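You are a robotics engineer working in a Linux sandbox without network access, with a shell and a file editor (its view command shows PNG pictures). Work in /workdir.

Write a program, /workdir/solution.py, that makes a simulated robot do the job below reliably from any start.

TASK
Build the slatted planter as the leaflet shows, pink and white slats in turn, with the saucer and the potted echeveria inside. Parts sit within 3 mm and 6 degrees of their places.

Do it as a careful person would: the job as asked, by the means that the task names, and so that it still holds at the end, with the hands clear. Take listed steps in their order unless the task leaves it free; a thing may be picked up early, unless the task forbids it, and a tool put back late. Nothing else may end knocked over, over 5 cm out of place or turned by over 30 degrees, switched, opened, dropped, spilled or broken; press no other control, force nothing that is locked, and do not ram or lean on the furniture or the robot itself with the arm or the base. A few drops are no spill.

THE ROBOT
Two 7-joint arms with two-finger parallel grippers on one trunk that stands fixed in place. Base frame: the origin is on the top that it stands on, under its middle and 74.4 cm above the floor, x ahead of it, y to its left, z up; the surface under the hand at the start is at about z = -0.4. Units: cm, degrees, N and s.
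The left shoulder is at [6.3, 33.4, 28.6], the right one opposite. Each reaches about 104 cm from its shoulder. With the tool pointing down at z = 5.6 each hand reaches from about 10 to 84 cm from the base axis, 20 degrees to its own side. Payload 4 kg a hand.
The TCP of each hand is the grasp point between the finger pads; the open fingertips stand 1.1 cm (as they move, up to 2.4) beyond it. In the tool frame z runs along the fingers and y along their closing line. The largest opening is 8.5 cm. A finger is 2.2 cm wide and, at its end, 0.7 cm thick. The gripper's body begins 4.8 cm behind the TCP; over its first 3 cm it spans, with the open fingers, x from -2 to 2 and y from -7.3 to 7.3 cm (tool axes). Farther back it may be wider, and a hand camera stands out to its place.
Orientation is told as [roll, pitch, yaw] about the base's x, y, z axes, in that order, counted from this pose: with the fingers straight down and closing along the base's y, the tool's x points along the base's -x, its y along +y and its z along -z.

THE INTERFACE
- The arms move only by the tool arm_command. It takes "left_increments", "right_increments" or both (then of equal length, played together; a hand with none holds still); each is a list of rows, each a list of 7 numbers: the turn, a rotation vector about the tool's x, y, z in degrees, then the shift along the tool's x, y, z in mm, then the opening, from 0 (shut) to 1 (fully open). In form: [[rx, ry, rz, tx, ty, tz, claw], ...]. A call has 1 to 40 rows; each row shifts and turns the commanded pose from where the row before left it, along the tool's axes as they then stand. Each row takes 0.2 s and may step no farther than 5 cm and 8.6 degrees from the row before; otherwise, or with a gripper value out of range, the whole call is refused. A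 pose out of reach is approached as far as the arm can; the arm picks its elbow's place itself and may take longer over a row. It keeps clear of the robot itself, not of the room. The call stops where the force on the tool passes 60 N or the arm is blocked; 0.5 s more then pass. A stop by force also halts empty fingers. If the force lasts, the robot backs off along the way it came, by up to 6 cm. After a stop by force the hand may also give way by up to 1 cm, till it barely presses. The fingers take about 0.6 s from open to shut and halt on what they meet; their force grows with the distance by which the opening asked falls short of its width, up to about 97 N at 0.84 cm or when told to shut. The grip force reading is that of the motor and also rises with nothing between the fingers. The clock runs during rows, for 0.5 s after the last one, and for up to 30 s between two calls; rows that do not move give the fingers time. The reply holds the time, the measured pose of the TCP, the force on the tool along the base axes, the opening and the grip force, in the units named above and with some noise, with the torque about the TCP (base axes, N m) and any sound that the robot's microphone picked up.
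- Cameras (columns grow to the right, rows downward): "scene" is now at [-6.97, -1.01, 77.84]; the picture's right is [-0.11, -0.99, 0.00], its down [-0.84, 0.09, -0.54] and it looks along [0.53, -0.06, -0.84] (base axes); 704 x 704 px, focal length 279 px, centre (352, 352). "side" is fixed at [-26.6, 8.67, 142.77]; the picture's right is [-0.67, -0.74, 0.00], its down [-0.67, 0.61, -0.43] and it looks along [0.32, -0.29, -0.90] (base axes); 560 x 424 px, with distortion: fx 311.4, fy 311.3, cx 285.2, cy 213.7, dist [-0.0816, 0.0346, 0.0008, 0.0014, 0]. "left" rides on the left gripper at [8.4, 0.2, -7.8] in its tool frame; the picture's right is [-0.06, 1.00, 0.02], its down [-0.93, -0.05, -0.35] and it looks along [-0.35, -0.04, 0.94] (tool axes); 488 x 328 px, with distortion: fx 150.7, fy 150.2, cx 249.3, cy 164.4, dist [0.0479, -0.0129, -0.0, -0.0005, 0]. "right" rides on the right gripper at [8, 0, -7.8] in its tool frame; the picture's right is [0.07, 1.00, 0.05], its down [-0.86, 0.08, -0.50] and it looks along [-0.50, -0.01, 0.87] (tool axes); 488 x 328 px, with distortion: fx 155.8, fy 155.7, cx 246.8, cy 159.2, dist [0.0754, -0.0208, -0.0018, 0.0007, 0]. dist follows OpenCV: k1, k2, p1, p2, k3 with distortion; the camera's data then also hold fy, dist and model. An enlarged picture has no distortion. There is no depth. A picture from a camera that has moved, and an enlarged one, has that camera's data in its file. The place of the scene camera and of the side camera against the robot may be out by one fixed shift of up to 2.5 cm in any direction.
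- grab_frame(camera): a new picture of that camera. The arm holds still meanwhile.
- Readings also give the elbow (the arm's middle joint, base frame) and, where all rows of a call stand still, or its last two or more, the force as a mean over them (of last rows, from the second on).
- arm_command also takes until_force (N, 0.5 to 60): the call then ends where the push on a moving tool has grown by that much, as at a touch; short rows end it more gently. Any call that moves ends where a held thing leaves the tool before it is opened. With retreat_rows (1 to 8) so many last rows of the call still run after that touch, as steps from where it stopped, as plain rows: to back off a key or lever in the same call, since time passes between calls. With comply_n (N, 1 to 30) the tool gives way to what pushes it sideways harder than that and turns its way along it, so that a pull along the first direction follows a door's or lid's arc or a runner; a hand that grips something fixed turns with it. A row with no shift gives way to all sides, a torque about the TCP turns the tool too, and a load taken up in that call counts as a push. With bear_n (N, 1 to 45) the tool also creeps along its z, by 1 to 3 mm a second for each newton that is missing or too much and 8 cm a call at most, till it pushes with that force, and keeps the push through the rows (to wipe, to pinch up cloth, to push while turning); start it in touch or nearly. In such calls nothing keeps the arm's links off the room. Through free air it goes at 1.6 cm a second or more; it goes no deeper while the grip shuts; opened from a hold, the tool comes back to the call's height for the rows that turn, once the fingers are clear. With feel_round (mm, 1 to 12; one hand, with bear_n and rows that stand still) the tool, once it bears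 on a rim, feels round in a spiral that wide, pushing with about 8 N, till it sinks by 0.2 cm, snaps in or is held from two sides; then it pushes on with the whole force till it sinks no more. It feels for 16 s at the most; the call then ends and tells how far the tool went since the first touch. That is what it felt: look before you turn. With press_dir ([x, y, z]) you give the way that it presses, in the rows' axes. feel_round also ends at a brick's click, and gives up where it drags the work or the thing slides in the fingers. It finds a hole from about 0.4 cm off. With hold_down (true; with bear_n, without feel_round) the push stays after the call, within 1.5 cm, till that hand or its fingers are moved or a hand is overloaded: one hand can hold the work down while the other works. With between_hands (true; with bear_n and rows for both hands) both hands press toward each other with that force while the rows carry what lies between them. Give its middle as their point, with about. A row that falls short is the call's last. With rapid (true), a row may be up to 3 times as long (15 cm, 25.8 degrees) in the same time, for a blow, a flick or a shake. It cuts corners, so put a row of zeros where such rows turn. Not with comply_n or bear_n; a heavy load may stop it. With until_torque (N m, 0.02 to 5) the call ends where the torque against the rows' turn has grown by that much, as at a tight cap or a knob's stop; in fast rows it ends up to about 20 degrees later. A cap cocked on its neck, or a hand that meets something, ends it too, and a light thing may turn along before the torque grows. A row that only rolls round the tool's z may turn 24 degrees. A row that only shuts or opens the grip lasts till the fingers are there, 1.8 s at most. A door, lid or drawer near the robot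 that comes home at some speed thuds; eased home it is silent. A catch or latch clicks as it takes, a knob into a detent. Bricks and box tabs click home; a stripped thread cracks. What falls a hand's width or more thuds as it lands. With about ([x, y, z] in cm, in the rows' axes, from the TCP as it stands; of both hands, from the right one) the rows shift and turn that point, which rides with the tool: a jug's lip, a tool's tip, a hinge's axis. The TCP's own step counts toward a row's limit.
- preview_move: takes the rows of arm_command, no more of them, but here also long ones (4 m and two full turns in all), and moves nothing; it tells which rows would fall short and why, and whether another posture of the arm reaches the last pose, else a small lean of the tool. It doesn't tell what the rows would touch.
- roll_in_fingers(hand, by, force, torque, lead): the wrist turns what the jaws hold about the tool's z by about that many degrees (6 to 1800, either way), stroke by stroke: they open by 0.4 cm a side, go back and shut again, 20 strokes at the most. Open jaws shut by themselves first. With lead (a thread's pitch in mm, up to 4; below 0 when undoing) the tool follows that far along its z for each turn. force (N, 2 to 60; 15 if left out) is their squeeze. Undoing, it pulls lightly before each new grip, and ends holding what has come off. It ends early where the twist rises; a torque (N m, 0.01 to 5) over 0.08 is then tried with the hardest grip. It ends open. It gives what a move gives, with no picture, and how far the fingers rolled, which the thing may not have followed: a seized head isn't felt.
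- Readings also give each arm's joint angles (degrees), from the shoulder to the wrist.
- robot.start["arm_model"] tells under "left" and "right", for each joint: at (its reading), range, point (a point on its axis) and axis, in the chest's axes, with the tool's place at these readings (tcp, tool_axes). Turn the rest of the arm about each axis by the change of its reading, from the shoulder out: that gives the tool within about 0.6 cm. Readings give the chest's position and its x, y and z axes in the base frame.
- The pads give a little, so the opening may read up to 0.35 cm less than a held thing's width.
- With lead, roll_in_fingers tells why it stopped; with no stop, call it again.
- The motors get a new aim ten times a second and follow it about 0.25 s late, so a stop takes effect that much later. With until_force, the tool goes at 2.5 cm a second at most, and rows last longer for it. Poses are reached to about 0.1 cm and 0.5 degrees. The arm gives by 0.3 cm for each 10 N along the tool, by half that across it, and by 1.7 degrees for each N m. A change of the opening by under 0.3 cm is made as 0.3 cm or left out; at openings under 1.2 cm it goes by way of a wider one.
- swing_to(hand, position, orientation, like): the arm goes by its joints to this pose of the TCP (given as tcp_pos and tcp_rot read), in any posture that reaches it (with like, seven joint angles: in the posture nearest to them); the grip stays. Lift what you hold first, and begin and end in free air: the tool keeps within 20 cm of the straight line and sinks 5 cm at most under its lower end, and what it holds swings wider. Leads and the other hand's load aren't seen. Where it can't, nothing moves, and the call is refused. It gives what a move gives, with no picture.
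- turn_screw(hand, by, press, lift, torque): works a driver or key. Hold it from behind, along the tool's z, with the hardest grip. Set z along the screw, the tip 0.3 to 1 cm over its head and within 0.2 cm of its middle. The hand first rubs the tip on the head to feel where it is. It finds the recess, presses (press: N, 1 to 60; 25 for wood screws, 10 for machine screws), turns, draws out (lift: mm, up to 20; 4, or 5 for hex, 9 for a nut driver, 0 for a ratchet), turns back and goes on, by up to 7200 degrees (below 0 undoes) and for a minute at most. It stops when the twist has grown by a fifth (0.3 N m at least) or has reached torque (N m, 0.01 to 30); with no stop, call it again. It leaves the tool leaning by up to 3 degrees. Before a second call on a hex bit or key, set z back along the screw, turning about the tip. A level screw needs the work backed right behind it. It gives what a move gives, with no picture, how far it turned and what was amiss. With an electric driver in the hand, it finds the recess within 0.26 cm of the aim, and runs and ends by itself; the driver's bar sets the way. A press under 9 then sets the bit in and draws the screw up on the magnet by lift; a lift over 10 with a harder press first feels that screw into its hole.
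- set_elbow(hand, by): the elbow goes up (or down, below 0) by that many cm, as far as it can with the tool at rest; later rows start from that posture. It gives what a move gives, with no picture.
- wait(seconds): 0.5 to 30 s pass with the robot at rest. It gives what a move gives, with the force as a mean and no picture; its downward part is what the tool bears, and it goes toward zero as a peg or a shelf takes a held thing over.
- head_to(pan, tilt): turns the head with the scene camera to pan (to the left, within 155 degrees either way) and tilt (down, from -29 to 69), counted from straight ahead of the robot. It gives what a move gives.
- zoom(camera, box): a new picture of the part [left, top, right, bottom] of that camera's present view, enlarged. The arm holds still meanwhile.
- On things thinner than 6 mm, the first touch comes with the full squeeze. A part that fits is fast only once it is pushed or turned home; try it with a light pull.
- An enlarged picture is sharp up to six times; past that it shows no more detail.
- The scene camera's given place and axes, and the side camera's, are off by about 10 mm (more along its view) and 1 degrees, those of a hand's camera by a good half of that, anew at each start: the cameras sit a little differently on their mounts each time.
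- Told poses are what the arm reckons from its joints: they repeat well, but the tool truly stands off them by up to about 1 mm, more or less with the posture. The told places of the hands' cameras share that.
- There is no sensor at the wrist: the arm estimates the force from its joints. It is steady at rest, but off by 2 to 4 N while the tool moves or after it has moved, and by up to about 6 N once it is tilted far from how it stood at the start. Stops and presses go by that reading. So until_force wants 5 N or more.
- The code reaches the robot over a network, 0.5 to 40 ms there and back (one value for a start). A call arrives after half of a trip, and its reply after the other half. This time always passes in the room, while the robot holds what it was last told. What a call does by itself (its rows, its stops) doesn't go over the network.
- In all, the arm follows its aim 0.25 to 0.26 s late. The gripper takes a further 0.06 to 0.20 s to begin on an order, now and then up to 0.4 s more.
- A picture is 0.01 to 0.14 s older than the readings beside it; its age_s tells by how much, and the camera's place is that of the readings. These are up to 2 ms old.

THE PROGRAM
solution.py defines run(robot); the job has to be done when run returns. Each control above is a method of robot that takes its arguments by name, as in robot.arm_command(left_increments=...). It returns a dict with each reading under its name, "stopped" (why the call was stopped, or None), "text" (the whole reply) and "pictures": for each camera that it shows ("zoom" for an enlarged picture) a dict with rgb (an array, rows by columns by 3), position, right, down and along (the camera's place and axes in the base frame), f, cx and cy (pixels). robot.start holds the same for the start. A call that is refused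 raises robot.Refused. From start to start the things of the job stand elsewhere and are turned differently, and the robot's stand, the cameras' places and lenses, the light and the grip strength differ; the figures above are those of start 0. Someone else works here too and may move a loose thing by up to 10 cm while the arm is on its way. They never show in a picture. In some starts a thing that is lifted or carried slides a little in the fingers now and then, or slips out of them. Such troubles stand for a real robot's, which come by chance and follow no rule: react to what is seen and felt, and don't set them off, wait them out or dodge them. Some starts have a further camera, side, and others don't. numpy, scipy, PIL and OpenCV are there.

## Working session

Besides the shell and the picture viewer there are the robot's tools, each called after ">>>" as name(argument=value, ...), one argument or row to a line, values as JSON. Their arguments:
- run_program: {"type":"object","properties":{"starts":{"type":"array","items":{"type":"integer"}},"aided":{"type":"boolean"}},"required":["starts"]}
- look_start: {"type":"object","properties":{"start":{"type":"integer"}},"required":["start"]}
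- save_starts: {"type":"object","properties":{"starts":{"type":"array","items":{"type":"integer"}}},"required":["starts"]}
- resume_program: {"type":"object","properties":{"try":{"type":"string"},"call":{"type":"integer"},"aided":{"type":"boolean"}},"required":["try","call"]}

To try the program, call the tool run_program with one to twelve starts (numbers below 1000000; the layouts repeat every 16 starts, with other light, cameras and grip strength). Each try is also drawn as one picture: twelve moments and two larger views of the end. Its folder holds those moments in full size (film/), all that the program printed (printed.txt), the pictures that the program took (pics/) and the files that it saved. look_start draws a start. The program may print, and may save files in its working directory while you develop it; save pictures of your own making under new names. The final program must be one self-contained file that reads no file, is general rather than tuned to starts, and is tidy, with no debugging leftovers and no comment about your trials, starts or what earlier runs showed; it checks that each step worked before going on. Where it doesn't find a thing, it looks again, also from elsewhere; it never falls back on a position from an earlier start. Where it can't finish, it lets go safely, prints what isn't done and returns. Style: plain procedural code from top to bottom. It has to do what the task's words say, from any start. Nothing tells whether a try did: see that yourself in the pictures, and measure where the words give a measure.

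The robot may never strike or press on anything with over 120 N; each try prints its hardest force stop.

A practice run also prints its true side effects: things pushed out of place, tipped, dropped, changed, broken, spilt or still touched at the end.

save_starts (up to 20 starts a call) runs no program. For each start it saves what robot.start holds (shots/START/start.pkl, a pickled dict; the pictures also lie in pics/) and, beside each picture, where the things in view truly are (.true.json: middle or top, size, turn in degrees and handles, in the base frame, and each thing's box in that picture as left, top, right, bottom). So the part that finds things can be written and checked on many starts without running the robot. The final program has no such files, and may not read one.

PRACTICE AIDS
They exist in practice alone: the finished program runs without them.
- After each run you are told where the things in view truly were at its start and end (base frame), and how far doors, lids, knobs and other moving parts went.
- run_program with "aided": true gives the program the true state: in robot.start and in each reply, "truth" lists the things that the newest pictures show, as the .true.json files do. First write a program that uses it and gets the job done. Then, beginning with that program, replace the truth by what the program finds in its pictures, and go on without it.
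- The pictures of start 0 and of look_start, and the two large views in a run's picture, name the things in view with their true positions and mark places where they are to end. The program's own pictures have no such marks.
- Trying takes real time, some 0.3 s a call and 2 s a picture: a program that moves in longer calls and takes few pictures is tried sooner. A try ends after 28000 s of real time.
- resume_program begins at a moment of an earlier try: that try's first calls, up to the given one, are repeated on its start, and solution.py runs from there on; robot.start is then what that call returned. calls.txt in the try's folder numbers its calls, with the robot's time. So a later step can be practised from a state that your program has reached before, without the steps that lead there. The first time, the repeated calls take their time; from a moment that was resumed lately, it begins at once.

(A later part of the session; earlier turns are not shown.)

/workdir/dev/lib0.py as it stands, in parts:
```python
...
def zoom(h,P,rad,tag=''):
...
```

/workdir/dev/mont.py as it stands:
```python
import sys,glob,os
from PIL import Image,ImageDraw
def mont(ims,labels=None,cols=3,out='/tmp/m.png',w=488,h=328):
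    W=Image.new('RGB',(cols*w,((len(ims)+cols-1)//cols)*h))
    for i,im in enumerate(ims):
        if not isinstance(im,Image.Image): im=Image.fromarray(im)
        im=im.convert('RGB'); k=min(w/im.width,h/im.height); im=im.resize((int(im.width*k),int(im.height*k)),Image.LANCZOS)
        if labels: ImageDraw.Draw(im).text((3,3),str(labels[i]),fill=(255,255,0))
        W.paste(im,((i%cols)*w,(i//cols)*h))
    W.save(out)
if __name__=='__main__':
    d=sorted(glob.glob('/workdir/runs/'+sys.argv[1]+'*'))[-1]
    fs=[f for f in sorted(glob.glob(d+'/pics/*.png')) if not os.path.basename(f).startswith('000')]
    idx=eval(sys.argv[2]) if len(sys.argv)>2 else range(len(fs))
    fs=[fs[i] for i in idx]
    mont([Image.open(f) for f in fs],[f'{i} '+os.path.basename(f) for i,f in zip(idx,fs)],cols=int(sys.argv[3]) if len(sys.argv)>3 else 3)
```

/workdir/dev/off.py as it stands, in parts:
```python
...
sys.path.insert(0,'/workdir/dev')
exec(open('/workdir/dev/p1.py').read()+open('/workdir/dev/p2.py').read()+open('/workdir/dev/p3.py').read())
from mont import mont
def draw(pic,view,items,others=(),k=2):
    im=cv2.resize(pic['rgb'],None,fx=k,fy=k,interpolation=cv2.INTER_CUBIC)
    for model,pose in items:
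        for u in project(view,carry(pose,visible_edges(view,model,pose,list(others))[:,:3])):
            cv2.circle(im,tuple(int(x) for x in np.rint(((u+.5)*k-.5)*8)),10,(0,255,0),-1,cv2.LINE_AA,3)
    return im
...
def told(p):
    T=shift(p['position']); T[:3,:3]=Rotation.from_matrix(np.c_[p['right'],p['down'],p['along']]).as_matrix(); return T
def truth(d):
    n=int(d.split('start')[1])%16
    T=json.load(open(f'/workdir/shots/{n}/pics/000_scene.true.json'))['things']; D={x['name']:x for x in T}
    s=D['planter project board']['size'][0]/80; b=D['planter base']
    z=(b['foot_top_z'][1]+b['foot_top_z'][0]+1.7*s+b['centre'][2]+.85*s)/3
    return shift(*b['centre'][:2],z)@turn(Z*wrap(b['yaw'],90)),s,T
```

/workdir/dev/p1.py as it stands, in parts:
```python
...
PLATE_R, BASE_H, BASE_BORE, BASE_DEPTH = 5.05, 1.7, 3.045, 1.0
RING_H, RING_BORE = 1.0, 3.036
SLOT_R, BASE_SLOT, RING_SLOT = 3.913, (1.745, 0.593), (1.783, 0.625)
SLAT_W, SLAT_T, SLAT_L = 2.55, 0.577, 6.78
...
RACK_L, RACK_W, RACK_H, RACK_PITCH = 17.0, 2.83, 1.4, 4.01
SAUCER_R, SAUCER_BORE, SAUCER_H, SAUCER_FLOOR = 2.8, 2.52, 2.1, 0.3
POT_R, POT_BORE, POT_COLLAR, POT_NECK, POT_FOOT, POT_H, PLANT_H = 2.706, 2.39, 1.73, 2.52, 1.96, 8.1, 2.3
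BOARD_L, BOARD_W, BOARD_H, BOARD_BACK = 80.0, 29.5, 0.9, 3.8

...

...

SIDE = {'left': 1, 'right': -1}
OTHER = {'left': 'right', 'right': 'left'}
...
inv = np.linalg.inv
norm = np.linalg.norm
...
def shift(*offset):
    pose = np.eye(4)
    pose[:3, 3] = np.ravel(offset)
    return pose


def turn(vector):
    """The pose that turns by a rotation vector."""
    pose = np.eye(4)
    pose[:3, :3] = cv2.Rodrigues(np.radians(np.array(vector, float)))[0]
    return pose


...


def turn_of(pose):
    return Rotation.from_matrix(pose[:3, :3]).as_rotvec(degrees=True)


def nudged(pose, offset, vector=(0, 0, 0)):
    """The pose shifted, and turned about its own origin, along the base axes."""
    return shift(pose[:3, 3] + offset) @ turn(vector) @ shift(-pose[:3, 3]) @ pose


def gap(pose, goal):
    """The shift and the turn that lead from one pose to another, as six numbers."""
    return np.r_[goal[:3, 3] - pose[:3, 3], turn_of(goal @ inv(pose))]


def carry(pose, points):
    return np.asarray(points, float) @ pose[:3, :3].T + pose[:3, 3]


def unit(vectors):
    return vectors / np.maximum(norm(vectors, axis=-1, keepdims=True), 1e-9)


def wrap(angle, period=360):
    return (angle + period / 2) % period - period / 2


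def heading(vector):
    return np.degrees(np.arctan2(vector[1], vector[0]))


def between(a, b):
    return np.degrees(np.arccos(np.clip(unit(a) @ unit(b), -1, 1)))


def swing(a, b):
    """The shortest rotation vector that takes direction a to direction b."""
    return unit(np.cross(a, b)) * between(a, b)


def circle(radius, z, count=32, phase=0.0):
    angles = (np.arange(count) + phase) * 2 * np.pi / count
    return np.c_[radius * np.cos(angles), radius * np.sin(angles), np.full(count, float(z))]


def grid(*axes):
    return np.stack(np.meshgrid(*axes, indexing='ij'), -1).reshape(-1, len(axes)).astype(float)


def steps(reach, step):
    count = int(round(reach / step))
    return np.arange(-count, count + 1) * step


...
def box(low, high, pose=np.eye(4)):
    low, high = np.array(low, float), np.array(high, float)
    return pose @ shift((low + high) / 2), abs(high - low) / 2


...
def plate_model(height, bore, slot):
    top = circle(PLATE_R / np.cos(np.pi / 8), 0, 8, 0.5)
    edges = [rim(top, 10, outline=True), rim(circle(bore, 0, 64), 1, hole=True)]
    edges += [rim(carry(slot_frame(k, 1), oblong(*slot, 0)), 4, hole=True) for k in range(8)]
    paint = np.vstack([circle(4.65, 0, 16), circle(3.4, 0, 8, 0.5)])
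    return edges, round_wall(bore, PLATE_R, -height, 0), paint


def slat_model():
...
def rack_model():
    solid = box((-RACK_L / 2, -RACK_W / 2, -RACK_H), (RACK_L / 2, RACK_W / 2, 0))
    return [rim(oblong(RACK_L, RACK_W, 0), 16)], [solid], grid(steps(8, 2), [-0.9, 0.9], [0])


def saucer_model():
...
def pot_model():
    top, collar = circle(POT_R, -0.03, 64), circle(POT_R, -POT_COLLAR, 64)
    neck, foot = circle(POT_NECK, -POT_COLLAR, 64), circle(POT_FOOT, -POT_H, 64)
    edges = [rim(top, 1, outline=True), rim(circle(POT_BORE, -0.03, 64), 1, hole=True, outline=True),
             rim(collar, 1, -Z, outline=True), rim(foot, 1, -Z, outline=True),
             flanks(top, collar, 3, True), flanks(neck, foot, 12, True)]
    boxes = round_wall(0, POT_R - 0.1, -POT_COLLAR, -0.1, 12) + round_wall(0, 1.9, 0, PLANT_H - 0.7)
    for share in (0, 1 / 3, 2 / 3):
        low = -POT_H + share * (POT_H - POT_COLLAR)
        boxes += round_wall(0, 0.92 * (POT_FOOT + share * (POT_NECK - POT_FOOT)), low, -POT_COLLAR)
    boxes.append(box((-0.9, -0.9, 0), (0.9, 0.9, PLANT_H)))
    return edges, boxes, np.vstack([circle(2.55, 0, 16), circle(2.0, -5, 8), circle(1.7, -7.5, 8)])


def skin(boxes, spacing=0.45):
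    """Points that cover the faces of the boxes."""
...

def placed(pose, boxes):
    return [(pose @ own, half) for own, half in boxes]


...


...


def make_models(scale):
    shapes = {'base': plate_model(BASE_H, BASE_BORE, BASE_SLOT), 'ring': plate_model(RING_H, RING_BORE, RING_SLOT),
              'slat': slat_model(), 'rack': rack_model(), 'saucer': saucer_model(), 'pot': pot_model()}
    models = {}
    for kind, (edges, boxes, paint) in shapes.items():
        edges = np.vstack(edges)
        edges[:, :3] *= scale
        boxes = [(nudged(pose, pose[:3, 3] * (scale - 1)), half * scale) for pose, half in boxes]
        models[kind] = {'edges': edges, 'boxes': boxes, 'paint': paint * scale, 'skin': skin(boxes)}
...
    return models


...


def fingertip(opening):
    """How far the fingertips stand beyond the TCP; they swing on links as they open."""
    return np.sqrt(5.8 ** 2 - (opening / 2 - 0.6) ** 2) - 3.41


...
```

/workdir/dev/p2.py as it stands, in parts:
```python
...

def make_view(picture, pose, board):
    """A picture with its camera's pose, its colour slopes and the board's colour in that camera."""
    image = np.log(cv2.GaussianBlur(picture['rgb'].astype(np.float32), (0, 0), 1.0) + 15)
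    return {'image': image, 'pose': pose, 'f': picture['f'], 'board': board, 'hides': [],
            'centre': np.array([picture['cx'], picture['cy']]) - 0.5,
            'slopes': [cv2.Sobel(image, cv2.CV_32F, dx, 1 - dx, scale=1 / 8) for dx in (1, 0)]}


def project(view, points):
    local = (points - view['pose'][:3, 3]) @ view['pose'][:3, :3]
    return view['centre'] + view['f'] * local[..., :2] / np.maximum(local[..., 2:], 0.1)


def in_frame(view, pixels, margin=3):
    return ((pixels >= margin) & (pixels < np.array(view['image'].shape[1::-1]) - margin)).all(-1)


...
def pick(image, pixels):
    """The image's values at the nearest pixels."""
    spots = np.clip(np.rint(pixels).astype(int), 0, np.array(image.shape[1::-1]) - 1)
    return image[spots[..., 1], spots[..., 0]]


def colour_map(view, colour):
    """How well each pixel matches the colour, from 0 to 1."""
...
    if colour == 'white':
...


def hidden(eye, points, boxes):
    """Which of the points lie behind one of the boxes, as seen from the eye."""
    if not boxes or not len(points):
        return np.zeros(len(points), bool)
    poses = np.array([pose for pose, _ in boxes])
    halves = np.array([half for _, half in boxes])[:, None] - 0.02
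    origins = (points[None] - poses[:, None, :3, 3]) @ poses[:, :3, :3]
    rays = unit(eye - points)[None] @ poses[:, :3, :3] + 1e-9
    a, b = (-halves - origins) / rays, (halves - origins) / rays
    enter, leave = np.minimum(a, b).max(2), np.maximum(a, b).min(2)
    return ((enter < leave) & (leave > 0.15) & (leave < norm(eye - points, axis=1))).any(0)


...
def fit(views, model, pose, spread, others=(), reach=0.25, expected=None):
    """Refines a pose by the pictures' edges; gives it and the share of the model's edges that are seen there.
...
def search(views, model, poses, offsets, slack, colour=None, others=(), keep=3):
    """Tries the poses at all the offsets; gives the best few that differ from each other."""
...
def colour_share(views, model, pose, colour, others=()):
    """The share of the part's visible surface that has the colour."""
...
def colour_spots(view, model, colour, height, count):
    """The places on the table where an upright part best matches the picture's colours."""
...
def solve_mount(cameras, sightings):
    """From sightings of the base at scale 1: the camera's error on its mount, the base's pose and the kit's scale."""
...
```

```bash
cd /workdir; python - <<'E'
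s=open('dev/p1.py').read()
s=s.replace("import itertools\n\n","")
a=s.index("def make_models")
s=s[:a]+'''def placed(pose, boxes):
    return [(pose @ own, half) for own, half in boxes]


def joined(members):
    """One model out of pairs of a model and its pose."""
    edges = [np.c_[carry(pose, model['edges'][:, :3]), model['edges'][:, 3:12] @ np.kron(np.eye(3), pose[:3, :3].T),
                   model['edges'][:, 12]] for model, pose in members]
    return {'edges': np.vstack(edges), 'boxes': sum((placed(pose, model['boxes']) for model, pose in members), []),
            'skin': np.vstack([carry(pose, model['skin']) for model, pose in members])}


def rack_places(scale):
    """The poses of the four slats in a rack's frame."""
    return [shift(k * RACK_PITCH * scale, 0, (SLAT_L / 2 - BASE_DEPTH) * scale) for k in (-1.5, -0.5, 0.5, 1.5)]


def make_models(scale):
    shapes = {'base': plate_model(BASE_H, BASE_BORE, BASE_SLOT), 'ring': plate_model(RING_H, RING_BORE, RING_SLOT),
              'slat': slat_model(), 'rack': rack_model(), 'saucer': saucer_model(), 'pot': pot_model()}
    models = {}
    for kind, (edges, boxes, paint) in shapes.items():
        edges = np.vstack(edges)
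        edges[:, :3] *= scale
        boxes = [(nudged(pose, pose[:3, 3] * (scale - 1)), half * scale) for pose, half in boxes]
        models[kind] = {'edges': edges, 'boxes': boxes, 'paint': paint * scale, 'skin': skin(boxes)}
    models['base']['paint'] = np.vstack([models['base']['paint'], circle(1.4, 0, 16)])
    models['full rack'] = joined([(models['rack'], np.eye(4))] + [(models['slat'], p) for p in rack_places(scale)])
    return models


def bounds(model):
    """The box round a model."""
    return box(model['skin'].min(0), model['skin'].max(0))


def fingertip(opening):
    """How far the fingertips stand beyond the TCP; they swing on links as they open."""
    return np.sqrt(5.8 ** 2 - (opening / 2 - 0.6) ** 2) - 3.41


def gripper_boxes(opening):
    """The gripper's body and fingers in the tool frame."""
    tip, pad = fingertip(opening), opening / 2
    boxes = [box((-2, -7.3, -10), (2, 7.3, -6.3)), box((-2, -5.4 - 0.45 * pad, -6.3), (2, 5.4 + 0.45 * pad, -4.8))]
    for way in (1, -1):
        boxes += [box((-1.1, way * pad, tip - 3.8), (1.1, way * (pad + 0.72), tip)),
                  box((-0.75, way * pad, tip - 3.8), (0.75, way * (pad + 1.1), tip - 0.5)),
                  box((-0.75, way * pad, tip - 3.8), (0.75, way * (pad + 1.5), tip - 1.1)),
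                  box((-1.9, way * pad, -4.8), (1.9, way * (pad + 3.2), tip - 3.8))]
    return boxes


def hand_boxes(opening):
    """The gripper with the wrist and the camera."""
    return gripper_boxes(opening) + [box((-4.6, -4.6, -30), (4.6, 4.6, -7.8)), box((3, -2.5, -13), (11.5, 2.5, -6.5))]


'''
s=s.replace('''def turn_of(pose):''','''def pointing_down(position, yaw):
    return shift(position) @ turn(Z * yaw) @ turn(Y * 180)


def turn_of(pose):''')
s=s.replace('''SIDE = {''','''# Each colour's hue, the hue's leeway and its least strength, in log(red / green) and log(blue / green)
# against the board.
HUES = {'wood': (-54, 22, 0.27), 'pink': (8, 26, 0.25), 'blue': (125, 35, 0.18), 'clay': (-34, 18, 0.5)}

FULL_OPENING = 8.5
CRUISE = 14.5  # an empty hand travels this high over the board
TOUCH = 8  # the push, in N, that counts as a touch

SIDE = {''')
open('dev/p1.py','w').write(s)
s=open('dev/p2.py').read()
a=s.index("# Hue (degrees)"); b=s.index("def make_view")
s=s[:a]+s[b:]
a=s.index("def tint("); b=s.index("def hidden(")
s=s[:a]+'''def colour_map(view, colour):
    """How well each pixel matches the colour, from 0 to 1."""
    shade = view['image'] - view['board']
    red, blue = shade[..., 0] - shade[..., 1], shade[..., 2] - shade[..., 1]
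    strength = np.hypot(red, blue)
    if colour == 'white':
        tests = (red - blue - 0.03) / 0.06, (0.32 - strength) / 0.08, (shade.mean(-1) + 0.35) / 0.2
        return np.clip(np.min(tests, 0), 0, 1)
    hue, leeway, least = HUES[colour]
    off = abs(wrap(heading((red, blue)) - hue))
    return np.clip(2.5 - 2 * off / leeway, 0, 1) * np.clip(3 * strength / least - 2.5, 0, 1)


'''+s[b:]
s=s.replace("the board's tint in","the board's colour in")
open('dev/p2.py','w').write(s)
E
cat > dev/p3.py <<'E'
# ---------------------------------------------------------------- what stands where
# A part is a dict of its kind, colour and pose; once it is built in, its seat is its pose in the base's frame.

def model_of(job, part):
    return job['models'][part['kind']]


def middle_of(job, part):
    return (part['pose'] @ bounds(model_of(job, part))[0])[:3, 3]


def radius_of(job, part):
    return bounds(model_of(job, part))[1].max()


def board_level(job):
    return job['base']['pose'][2, 3] - BASE_H * job['scale']


def off_board(job, points):
    """How far the points lie outside the board's outline."""
    local = carry(inv(job['base']['pose']), points)[..., :2] / job['scale']
    return (abs(local - (BOARD_BACK, 0)) - (BOARD_W / 2, BOARD_L / 2)).max(-1)


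def floor_under(job, points):
    return board_level(job) - BOARD_H * (off_board(job, points) > 0.4)


def boxes_near(job, point, skip):
    """The boxes of the other parts that may hide this place from a camera."""
    return [solid for part in job['parts'] if part is not skip and norm(part['pose'][:2, 3] - point[:2]) < 16
            for solid in placed(part['pose'], model_of(job, part)['boxes'])]


def obstacles(job, skip):
    """Points on the other parts, and on a fence that keeps the hand off whatever stands round the board."""
    back, side = (BOARD_BACK + BOARD_W / 2) * job['scale'] + 1, BOARD_L / 2 * job['scale'] + 4
    slope = grid([back], steps(side, 1.5), np.arange(0, 28, 1.2))
    slope[:, 0] += 0.65 * slope[:, 2]
    walls = grid(steps(30, 1.5), [-side, side], np.arange(0, 17, 1.5))
    fence = carry(job['base']['pose'], np.vstack([slope, walls]) - Z * BASE_H)
    return np.vstack([fence] + [carry(part['pose'], model_of(job, part)['skin'])
                                for part in job['parts'] if part is not skip])


def clearance(job, boxes, points):
    """How far the boxes stay from the points, up to 3 cm; 0 where they touch one or the table."""
    least = 3.0
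    for pose, half in boxes:
        corners = carry(pose, grid(*[(-1, 1)] * 3) * half)
        if (corners[:, 2] < floor_under(job, corners) + 0.06).any():
            return 0.0
        near = points[((points > corners.min(0) - least) & (points < corners.max(0) + least)).all(1)]
        beyond = abs((near - pose[:3, 3]) @ pose[:3, :3]) - half
        least = norm(np.maximum(beyond, 0), axis=1).min(initial=least)
    return least


# ---------------------------------------------------------------- moving the arms

def tool_pose(job, hand):
    pose = shift(job['now'][hand + '_tcp_pos'])
    pose[:3, :3] = Rotation.from_euler('xyz', job['now'][hand + '_tcp_rot'], degrees=True).as_matrix()
    return pose @ turn(Y * 180)


def posture(job, hand, pose):
    """With the elbow up at this pose: the wrist's distance from the shoulder, its bend and its roll."""
    shoulder, upper_arm, forearm, tool = job['arms'][hand]
    wrist = pose[:3, 3] - tool * pose[:3, 2] - shoulder
    span, way = norm(wrist), unit(wrist)
    along = min(upper_arm, (upper_arm ** 2 - forearm ** 2 + span ** 2) / (2 * span))
    elbow = way * along + unit(Z - way[2] * way) * np.sqrt(upper_arm ** 2 - along ** 2)
    direction = (wrist - elbow) @ pose[:3, :3]
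    return span, between(direction, Z), -heading(direction)


def strain(job, hand, pose):
    """How awkward the pose is for this arm; infinite near the limits of its joints."""
    span, bend, roll = posture(job, hand, pose)
    if not (25.3 < span < 71 and 14 < bend < 108 and abs(roll) < 140):
        return np.inf
    return (roll / 140) ** 2 + 2 * (span / 71) ** 4


def easy_yaw(job, hand, point):
    """A yaw that leaves the wrist of a hand over this point room to roll both ways."""
    return heading(point - job['arms'][hand][0]) + 140 * SIDE[hand]


def route(job, hand, start, goal, stride):
    """Poses along a straight line; the wrist rolls the way that keeps it within its range."""
    offset, lean = goal[:3, 3] - start[:3, 3], swing(start[:3, 2], goal[:3, 2])
    roll = posture(job, hand, goal)[2] - posture(job, hand, start)[2]
    roll += wrap(heading((inv(turn(lean) @ start) @ goal)[:, 0]) - roll)
    count = int(max(norm(offset) / stride, np.hypot(norm(lean), roll) / 8)) + 1
    return [nudged(start, offset * t, lean * t) @ turn(Z * roll * t) for t in np.arange(1, count + 1) / count]


def move(job, hand, *goals, stride=4.0, rest=0, **options):
    """Leads the hand through the goals; tells whether it got there."""
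    poses = [job['aim'][hand]]
    for goal in goals:
        poses += route(job, hand, poses[-1], goal, stride)
    poses += poses[-1:] * rest
    rows = [np.r_[turn_of(step), 10 * step[:3, 3], job['opening'][hand] / FULL_OPENING].round(6).tolist()
            for step in inv(poses[:-1]) @ poses[1:]]
    job['parked'].discard(hand)
    for first in range(0, len(rows), 40):
        job['now'] = job['robot'].arm_command(**{hand + '_increments': rows[first:first + 40]}, **options)
        job['aim'][hand] = poses[min(first + 40, len(rows))]
        short = gap(job['aim'][hand], tool_pose(job, hand))
        if job['now']['stopped'] or norm(short[:3]) > 1.2 or norm(short[3:]) > 4:
            job['aim'][hand] = tool_pose(job, hand)
            return False
    return True


def settle(job, hand, goal, stride=2.5):
    """Moves to the goal and takes out what the readings say is left."""
    arrived = move(job, hand, goal, stride=stride, rest=1)
    for _ in range(2):
        left = gap(tool_pose(job, hand), goal)
        if not arrived or (norm(left[:3]) < 0.04 and norm(left[3:]) < 0.3):
            break
        job['aim'][hand] = tool_pose(job, hand)
        arrived = move(job, hand, goal, rest=1)
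    return arrived


def set_opening(job, hand, opening):
    job['opening'][hand] = float(np.clip(opening, 0, FULL_OPENING))
    move(job, hand, rest=2)


def at_height(pose, height):
    return nudged(pose, Z * (height - pose[2, 3]))


def cruise_to(job, hand, goal):
    """Takes an empty hand up, and across to a goal that is clear of the parts, with the other arm out of the way."""
    park(job, OTHER[hand])
    start, height = job['aim'][hand], board_level(job) + CRUISE
    ascent = [at_height(start, height)] if start[2, 3] < height - 0.5 else []
    return move(job, hand, *ascent, goal, rest=1)


def park(job, hand):
    """Takes the hand up and out to its own side, with the elbow up."""
    if hand in job['parked']:
        return
    start, side = job['aim'][hand], SIDE[hand]
    if start[2, 3] < 26:
        move(job, hand, at_height(start, 28))
    position = job['arms'][hand][0] + (24, 22 * side, 0)
    for like in ({'like': [-42, 10, 0, 110, 0, 60, 75]}, {}):
        try:
            job['now'] = job['robot'].swing_to(hand=hand, position=position.tolist(), orientation=[0, 0, 145 * side],
                                               **like)
            job['aim'][hand] = tool_pose(job, hand)
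            break
        except job['robot'].Refused:
            move(job, hand, nudged(job['aim'][hand], position + (10, -10 * side, 4) - job['aim'][hand][:3, 3]))
    job['parked'].add(hand)


# ---------------------------------------------------------------- looking

def camera_pose(picture):
    pose = shift(picture['position'])
    pose[:3, :3] = Rotation.from_matrix(np.c_[picture['right'], picture['down'], picture['along']]).as_matrix()
    return pose


def look(job, camera, point, radius):
    """An enlarged view of what lies within the radius of the point."""
    lens = job['lenses'][camera]
    holder = tool_pose(job, camera) if camera in SIDE else np.eye(4)
    local = carry(inv(holder @ job['mounts'][camera] @ job['errors'][camera]), point)
    size, density = np.array(lens['rgb'].shape[1::-1]), lens['f'] / max(local[2], 3)
    half = size * np.clip(radius * density / size[1], 1 / 12, 1 / 2)
    middle = np.clip((lens['cx'], lens['cy']) + density * local[:2], half, size - half)
    frame = np.rint(np.r_[middle - half, middle + half]).astype(int).tolist()
    picture = job['robot'].zoom(camera=camera, box=frame)['pictures']['zoom']
    view = make_view(picture, camera_pose(picture) @ job['errors'][camera], job['board'].get(camera))
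    if camera in SIDE:
        view['hides'] = placed(holder, gripper_boxes(job['now'][camera + '_grip_width'] + 0.1))
    if view['board'] is None:
        pixels = project(view, point + grid(steps(0.3 * radius, 0.5), steps(radius, 0.5), [0]))
        view['board'] = job['board'][camera] = np.median(pick(view['image'], pixels[in_frame(view, pixels)]), 0)
    return view


def look_around(job, hand, point, radius, yaw, count=2):
    """Views of the point from several places above it."""
    over = pointing_down((point[0], point[1], board_level(job) + CRUISE), yaw)
    places = [over @ shift(-x, y, -z) for z in (0, 6) for x, y in ((4, 7), (4, -7), (-1, 0), (7, 0), (0, 9), (0, -9))]
    places = [nudged(pose, Z * max(0, point[2] + 11 - over[2, 3])) for pose in places]
    places = [pose for pose in places if strain(job, hand, pose) < np.inf][:count]
    views = []
    for pose in sorted(places, key=lambda pose: norm(pose[:3, 3] - job['aim'][hand][:3, 3])):
        cruise_to(job, hand, pose)
        views.append(look(job, hand, point, radius))
    return views


def nearer_hand(job, point):
    return min(SIDE, key=lambda hand: norm(point - job['arms'][hand][0]))


def match(job, views, part, poses, offsets, slack, spread, keep=3):
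    """The pose near the given ones that fits the views best, and the share of the part's edges seen there."""
    model, others = model_of(job, part), boxes_near(job, poses[0][:3, 3], part)
    best = poses[0], 0.0
    for pose in search(views, model, poses, offsets, slack, part['colour'], others, keep):
        pose, share = fit(views, model, pose, spread, others, 1.3 * slack)
        if share > best[1] and (not part['colour'] or colour_share(views, model, pose, part['colour'], others) > 0.35):
            best = pose, share
    return best


def turned_about(part, pose):
    """The pose at the yaws that look different for an upright part."""
    return [pose @ turn(Z * yaw) for yaw in (steps(20, 5) if part['kind'] in ('base', 'ring') else [0])]


def locate(job, hand, part, yaw):
    """Measures a part about where it is believed to be; gives the views, or None if it isn't there."""
    reach = 0.6 if part['kind'] == 'slat' else 2.0
    views = look_around(job, hand, middle_of(job, part), radius_of(job, part) + reach, yaw)
    offsets = grid(steps(reach, 0.2), steps(reach, 0.2), steps(0.9, 0.45) if part['kind'] == 'ring' else [0])
    pose, share = match(job, views, part, turned_about(part, part['pose']), offsets, 0.2, (1, 1, 0.2, 0.7, 0.7, 3))
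    if share < SURE:
        return None
    part['pose'] = pose
    return views


def spot_upright(job, view, part):
    """Looks all over a wide view for the part standing upright; tells whether it is there."""
    best = None, 0.4
    for spot in colour_spots(view, model_of(job, part), part['colour'], part['pose'][2, 3], 6):
        if part is job['base'] or (off_board(job, spot) < 4 and norm(spot[:2] - job['base']['pose'][:2, 3]) > 6):
            pose, share = match(job, [view], part, turned_about(part, shift(spot)),
                                grid(steps(1.5, 0.25), steps(1.5, 0.25), [0]), 0.25, (1, 1, 0.02, 0.1, 0.1, 3), 2)
            share *= np.sqrt(colour_share([view], model_of(job, part), pose, part['colour']))
            best = max(best, (pose, share), key=lambda entry: entry[1])
    if best[0] is not None:
        part['pose'] = best[0]
    return best[0] is not None


def measure_planter(job, views, skip):
    """Measures the base, which has some play in its cleats, together with what is built on it."""
    built = [part for part in job['parts'] if 'seat' in part and part is not skip]
    model = joined([(model_of(job, part), part['seat']) for part in built if part['kind'] not in ('saucer', 'pot')])
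    others = [solid for part in job['parts'] if part is skip or part['kind'] in ('saucer', 'pot')
              for solid in placed(part['pose'], model_of(job, part)['boxes'])]
    before = job['base']['pose']
    guesses = search(views, model, [before], grid(steps(0.45, 0.15), steps(0.45, 0.15), [0]), 0.15, None, others, 1)
    pose, share = max((fit(views, model, guess, (0.2, 0.2, 0.005, 0.01, 0.01, 1), others, 0.2, before)
                       for guess in [before] + guesses), key=lambda entry: entry[1])
    if share > 0.4:
        for part in built:
            part['pose'] = pose @ part['seat']
    return share > 0.4


# ---------------------------------------------------------------- the first survey

def begin(robot):
    """The record of the job: the robot's state, its cameras and the parts."""
    job = {'robot': robot, 'now': robot.start, 'scale': 1.0, 'models': make_models(1.0), 'parked': set(), 'board': {},
           'arms': {}, 'aim': {}, 'opening': {}, 'lenses': dict(robot.start['pictures']), 'mounts': {},
           'errors': {camera: np.eye(4) for camera in ('left', 'right', 'scene')},
           'base': {'kind': 'base', 'colour': 'wood', 'pose': shift(0, 0, BASE_H + 0.4), 'seat': np.eye(4)}}
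    job['parts'] = [job['base']]
    for hand in SIDE:
        model = robot.start['arm_model'][hand]
        joints = np.array([model['point'][1], model['point'][3], model['point'][5], model['tcp']])
        job['arms'][hand] = joints[0] + robot.start['chest position'], *norm(np.diff(joints, axis=0), axis=1)
        job['aim'][hand], job['opening'][hand] = tool_pose(job, hand), FULL_OPENING
        job['mounts'][hand] = inv(job['aim'][hand]) @ camera_pose(job['lenses'][hand])
    return job


def look_from_head(job, point, radius, pan=0):
    """A view of the table from the head, with the arms out of the way."""
    for hand in SIDE:
        park(job, hand)
    if job.get('pan') != pan:
        job['robot'].head_to(pan=pan, tilt=60)
        job['lenses']['scene'] = job['robot'].grab_frame(camera='scene')['pictures']['scene']
        job['pan'], job['mounts']['scene'] = pan, camera_pose(job['lenses']['scene'])
    return look(job, 'scene', point, radius)


def calibrate(job, hand):
    """Looks at the base from several sides to learn how the hand's camera sits, the base's pose and the kit's size."""
    model, base = make_models(1.0)['base'], job['base']['pose']
    cameras, sightings = [], []
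    for yaw, pitch, distance in ((130, 0, 17), (50, 0, 9), (130, -20, 10), (130, 0, 8), (210, 0, 9)):
        aim = shift(base[:3, 3]) @ turn(Z * yaw * SIDE[hand]) @ turn(Y * (180 + pitch)) @ shift(-3, 0, -distance)
        park(job, OTHER[hand])
        move(job, hand, aim, rest=1)
        reach = 3.0 if sightings else 5.0
        view = look(job, hand, base[:3, 3], PLATE_R + reach - 1)
        offsets = grid(steps(reach, 0.2), steps(reach, 0.2), steps(1.5, 0.75))
        guesses = search([view], model, [base @ turn(Z * a) for a in (0, -3, 3)], offsets, 0.2, keep=3)
        pose, share = max((fit([view], model, guess, (1, 1, 1, 3, 3, 3), reach=0.3) for guess in guesses),
                          key=lambda entry: entry[1])
        if share > 0.7:
            cameras.append(view['pose'])
            sightings.append(inv(view['pose']) @ pose)
            base = at_height(shift(pose[:3, 3]) @ turn(Z * heading(pose[:, 0])), base[2, 3])
    if len(sightings) < 4:
        return False
    error, base, scale, misfit = solve_mount(cameras, sightings)
    if misfit > 2.5:
        return False
    job['errors'][hand] = job['errors'][hand] @ error
    job['base']['pose'], job['scale'], job['models'] = base, scale, make_models(scale)
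    return True


def find_slats(job, view):
    """Finds the two racks and the colour of each slat in them; the base's frame is set square to the racks."""
    base, slats = job['base']['pose'], []
    level = at_height(base, board_level(job) + RACK_H * job['scale'])
    offsets = grid(steps(20, 0.4), steps(36, 0.4), [0])
    for _ in range(2):
        pose, = search([view], job['models']['full rack'], [level @ turn(Z * yaw) for yaw in (45, 90, 135)], offsets,
                       0.4, keep=1)
        offsets = offsets[norm(offsets + level[:3, 3] - pose[:3, 3], axis=1) > RACK_L]
        rack, hand = {'kind': 'full rack', 'colour': None, 'pose': pose}, nearer_hand(job, pose[:3, 3])
        views = locate(job, hand, rack, heading(pose[:, 0]) + 90)
        if not views:
            return False
        job['parts'].append({**rack, 'kind': 'rack'})
        job['base']['pose'] = base @ turn(Z * 45 * round(heading((inv(base) @ pose)[:, 0]) / 45 - 2))
        for place in rack_places(job['scale']):
            pose = rack['pose'] @ place
            pink = colour_share(views, job['models']['slat'], pose, 'pink') > 0.5
            slats.append({'kind': 'slat', 'colour': 'pink' if pink else 'white', 'pose': pose, 'home': pose})
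    job['parts'] += slats
    return sum(slat['colour'] == 'pink' for slat in slats) == 4


def survey(job):
    """Finds all the parts; gives the name of what it can't find."""
    missing = None
    for pan in (0, 12, -12):
        job['parts'] = [job['base']]
        view = look_from_head(job, 36 * X, 46, pan)
        if not (spot_upright(job, view, job['base']) and calibrate(job, 'right') and calibrate(job, 'left')):
            missing = 'base'
            continue
        base = job['base']['pose']
        spot_upright(job, view, job['base'])
        corrected = shift(base[:3, 3] - job['base']['pose'][:3, 3]) @ view['pose']
        job['errors']['scene'] = job['errors']['scene'] @ inv(view['pose']) @ corrected
        job['base']['pose'], view['pose'] = base, corrected
        missing = None if find_slats(job, view) else 'slats'
        for kind, colour, top in (('pot', 'clay', POT_H), ('saucer', 'blue', SAUCER_H), ('ring', 'wood', 1.9 * RING_H)):
            part = {'kind': kind, 'colour': colour, 'pose': shift(0, 0, board_level(job) + top * job['scale'])}
            job['parts'].append(part)
            if not spot_upright(job, view, part):
                missing = kind
        if not missing:
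            break
    return missing


E
sed -i "s/^TOUCH = 8 .*/TOUCH = 8  # the push, in N, that counts as a touch\nSURE = 0.5  # the share of a model's edges that has to show in the pictures/" dev/p1.py
sed -i "s#+open('/workdir/dev/p2.py').read())#+open('/workdir/dev/p2.py').read()+open('/workdir/dev/p3.py').read())#" dev/off.py
cat > dev/t6.py <<'E'
exec(open('/workdir/dev/off.py').read())
np.set_printoptions(precision=1,suppress=True,linewidth=200)
_m=match
def match(*a,**k):
    r=_m(*a,**k); sc.append(round(r[1]*np.sqrt(colour_share(a[1],model_of(a[0],a[2]),r[0],a[2]['colour'])),2)); return r
for d in sorted(glob.glob('/workdir/runs/00[78]*')):
    L=pickle.load(open(d+'/log.pkl','rb')); B,s,T=truth(d); t0=time.time()
    l=[x for x in L if x['tag']=='board'][0]
    v=make_view(l['pic'],told(l['pic']),0)
    px=project(v,36*X+grid(steps(.3*46,.5),steps(46,.5),[0])); v['board']=np.median(pick(v['image'],px[in_frame(v,px)]),0)
    job=dict(scale=1,models=make_models(1),base=dict(kind='base',colour='wood',pose=shift(0,0,2.1))); job['parts']=[job['base']]
    sc=[]; ok=spot_upright(job,v,job['base']); out=[d[-7:],gap(B,job['base']['pose'])[[0,1,5]],*sorted(sc)[:-3:-1]]
    job['scale']=s; job['models']=make_models(s); job['base']['pose']=B; spot_upright(job,v,job['base'])
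    v['pose']=shift(B[:3,3]-job['base']['pose'][:3,3])@v['pose']; job['base']['pose']=B
    level = at_height(B, board_level(job) + RACK_H * s); offsets = grid(steps(20, 0.4), steps(36, 0.4), [0])
    for _ in range(2):
        pose, = search([v], job['models']['full rack'], [level @ turn(Z * yaw) for yaw in (45, 90, 135)], offsets,0.4, keep=1)
        offsets = offsets[norm(offsets + level[:3, 3] - pose[:3, 3], axis=1) > RACK_L]; out.append((inv(B)@pose)[:2,3]/s)
    for kind,colour,top,n in (('pot', 'clay', POT_H,'echev'), ('saucer', 'blue', SAUCER_H,'saucer'), ('ring', 'wood', 1.9,'top ring')):
        p=dict(kind=kind,colour=colour,pose=shift(0,0,board_level(job)+top*s)); job['parts'].append(p); sc=[]
        spot_upright(job,v,p); out+=[kind,p['pose'][:2,3]-[x for x in T if n in x['name']][0]['centre'][:2],*sorted(sc)[:-3:-1]]
    print(*out,'%.0fs'%(time.time()-t0))
E
python dev/t6.py
```

```text
_start0 [-2.3 -0.2  0. ] 0.99 0.77 [-5.  18.6] [ -4.5 -18.9] pot [0.3 0.3] 0.42 saucer [-0.1  0.3] 0.41 ring [-0.3 -0.5] 0.91 3s
_start1 [-0.3  1.2 -0.5] 0.96 0.76 [ -4.7 -18.7] [-4.4 18.8] pot [-0.4  0.3] 0.54 0.0 saucer [-0.5  0.1] 0.5 0.0 ring [-0.1 -0.4] 0.97 3s
start10 [-0.2 -1.5 -0.8] 0.85 0.71 [-4.4 19.1] [ -4.9 -18.7] pot [-0.3  0.1] 0.49 saucer [-0.3 -0.2] 0.63 ring [ 0.  -0.3] 1.0 2s
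start11 [2.1 1.2 0.1] 0.89 0.77 [-4.8 18.7] [ -4.6 -18.9] pot [-0.1  0.4] 0.52 saucer [-0.2 -0. ] 0.5 ring [-0.2 -0.3] 1.0 2s
start14 [-0.6  0.5 -0.9] 0.89 0.67 [-4.3 18.9] [ -5.1 -18.9] pot [-0.5  0.2] 0.5 0.0 saucer [-0.3 -0.2] 0.5 ring [ 0.2 -0.3] 0.91 2s
_start2 [-0.4  2.5 -0.4] 0.98 0.77 [-4.4 19.2] [ -5.1 -19.4] pot [-0.4 -0.2] 0.5 saucer [ 0.  -0.2] 0.62 ring [0.4 0.2] 1.0 2s
_start3 [ 0.4 -1.4 -0.2] 0.95 0.76 [ -4.7 -19.4] [-4.9 19.2] pot [-38.   30.3] 0.0 saucer [ 0.1 -0.1] 0.67 0.0 ring [0.4 0.2] 0.99 2s
_start4 [-0.  -1.3  0.7] 0.98 0.77 [-4.8 19. ] [ -4.6 -19.1] pot [ 0.3 -0. ] 0.7 0.0 saucer [-0.1 -0. ] 0.62 0.0 ring [-0.2 -0.2] 1.0 2s
_start5 [-2.3  1.6 -0.6] 0.57 0.44 [-4.2 18.5] [ -4.6 -18.2] pot [0.1 1.1] 0.4 saucer [-1.3  1.2] 0.42 ring [-0.2 -0.6] 0.87 2s
_start6 [-1.5  1.9  1. ] 0.94 0.77 [-5.2 18.7] [ -4.4 -18.9] pot [-29.7  17.5] 0.29 0.0 saucer [0.  0.1] 0.48 ring [-0.3  0.1] 1.0 2s
_start7 [-1.3  0.7 -0.9] 0.95 0.75 [ -4.8 -18.6] [-4.5 18.7] pot [-0.4  0.3] 0.48 0.0 saucer [-0.5 -0.1] 0.42 0.0 ring [ 0.1 -0.4] 0.95 3s
_start8 [-0.7  0.3 -1.1] 0.83 0.67 [ -4.9 -19.1] [-4.3 19.3] pot [-0.3 -0.1] 0.71 saucer [-0.3  0. ] 0.54 ring [ 0.5 -0.3] 1.0 2s
_start9 [-0.1 -0.2 -1.2] 0.92 0.75 [-4.2 19.1] [ -5.3 -18.9] pot [-48.3  23. ] 0.0 saucer [-0.1 -0.1] 0.45 ring [ 0.3 -0.1] 1.0 2s
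```

```bash
cd /workdir; sed -i "s/'clay': (-34, 18, 0.5)/'clay': (-33, 16, 0.42)/" dev/p1.py
sed -i "s/np.vstack(\[circle(2.55, 0, 16), circle(2.0, -5, 8), circle(1.7, -7.5, 8)\])/np.vstack([circle(2.5, -0.6, 12), circle(2.0, -5, 12), circle(1.6, -7.5, 16)])/" dev/p1.py
cat > dev/t7.py <<'E'
exec(open('/workdir/dev/off.py').read())
ims=[];lb=[]
for d in ['runs/008_start%d'%i for i in (3,5,6,9)]:
    L=pickle.load(open(d+'/log.pkl','rb')); B,s,T=truth(d); t0=time.time()
    l=[x for x in L if x['tag']=='board'][0]
    v=make_view(l['pic'],told(l['pic']),0)
    px=project(v,36*X+grid(steps(.3*46,.5),steps(46,.5),[0])); v['board']=np.median(pick(v['image'],px[in_frame(v,px)]),0)
    job=dict(scale=s,models=make_models(s),base=dict(kind='base',colour='wood',pose=B)); job['parts']=[job['base']]
    spot_upright(job,v,job['base'])
    v['pose']=shift(B[:3,3]-job['base']['pose'][:3,3])@v['pose']; job['base']['pose']=B
    for kind,colour,top,n in (('base','wood',1.7,'planter base'),('pot', 'clay', POT_H,'echev'), ('saucer', 'blue', SAUCER_H,'saucer')):
        p=dict(kind=kind,colour=None,pose=shift(*[x for x in T if n in x['name']][0]['centre'][:2],board_level(job)+top*s)) if kind!='base' else job['base']
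        pose,sh=match(job,[v],p,[p['pose']],grid(steps(1.5,.25),steps(1.5,.25),[0]),.25,(1,1,.02,.1,.1,3))
        im=draw(l['pic'],v,[(job['models'][kind],pose)],k=4); u,w=(project(v,pose[:3,3])*4).astype(int)
        ims.append(im[w-150:w+200,u-200:u+200]); lb.append('%s %.2f %.2f'%(d,sh,colour_share([v],job['models'][kind],pose,colour)))
mont(ims,lb,cols=6,w=300,h=262)
E
python dev/t7.py
```

```text
(no output)
```

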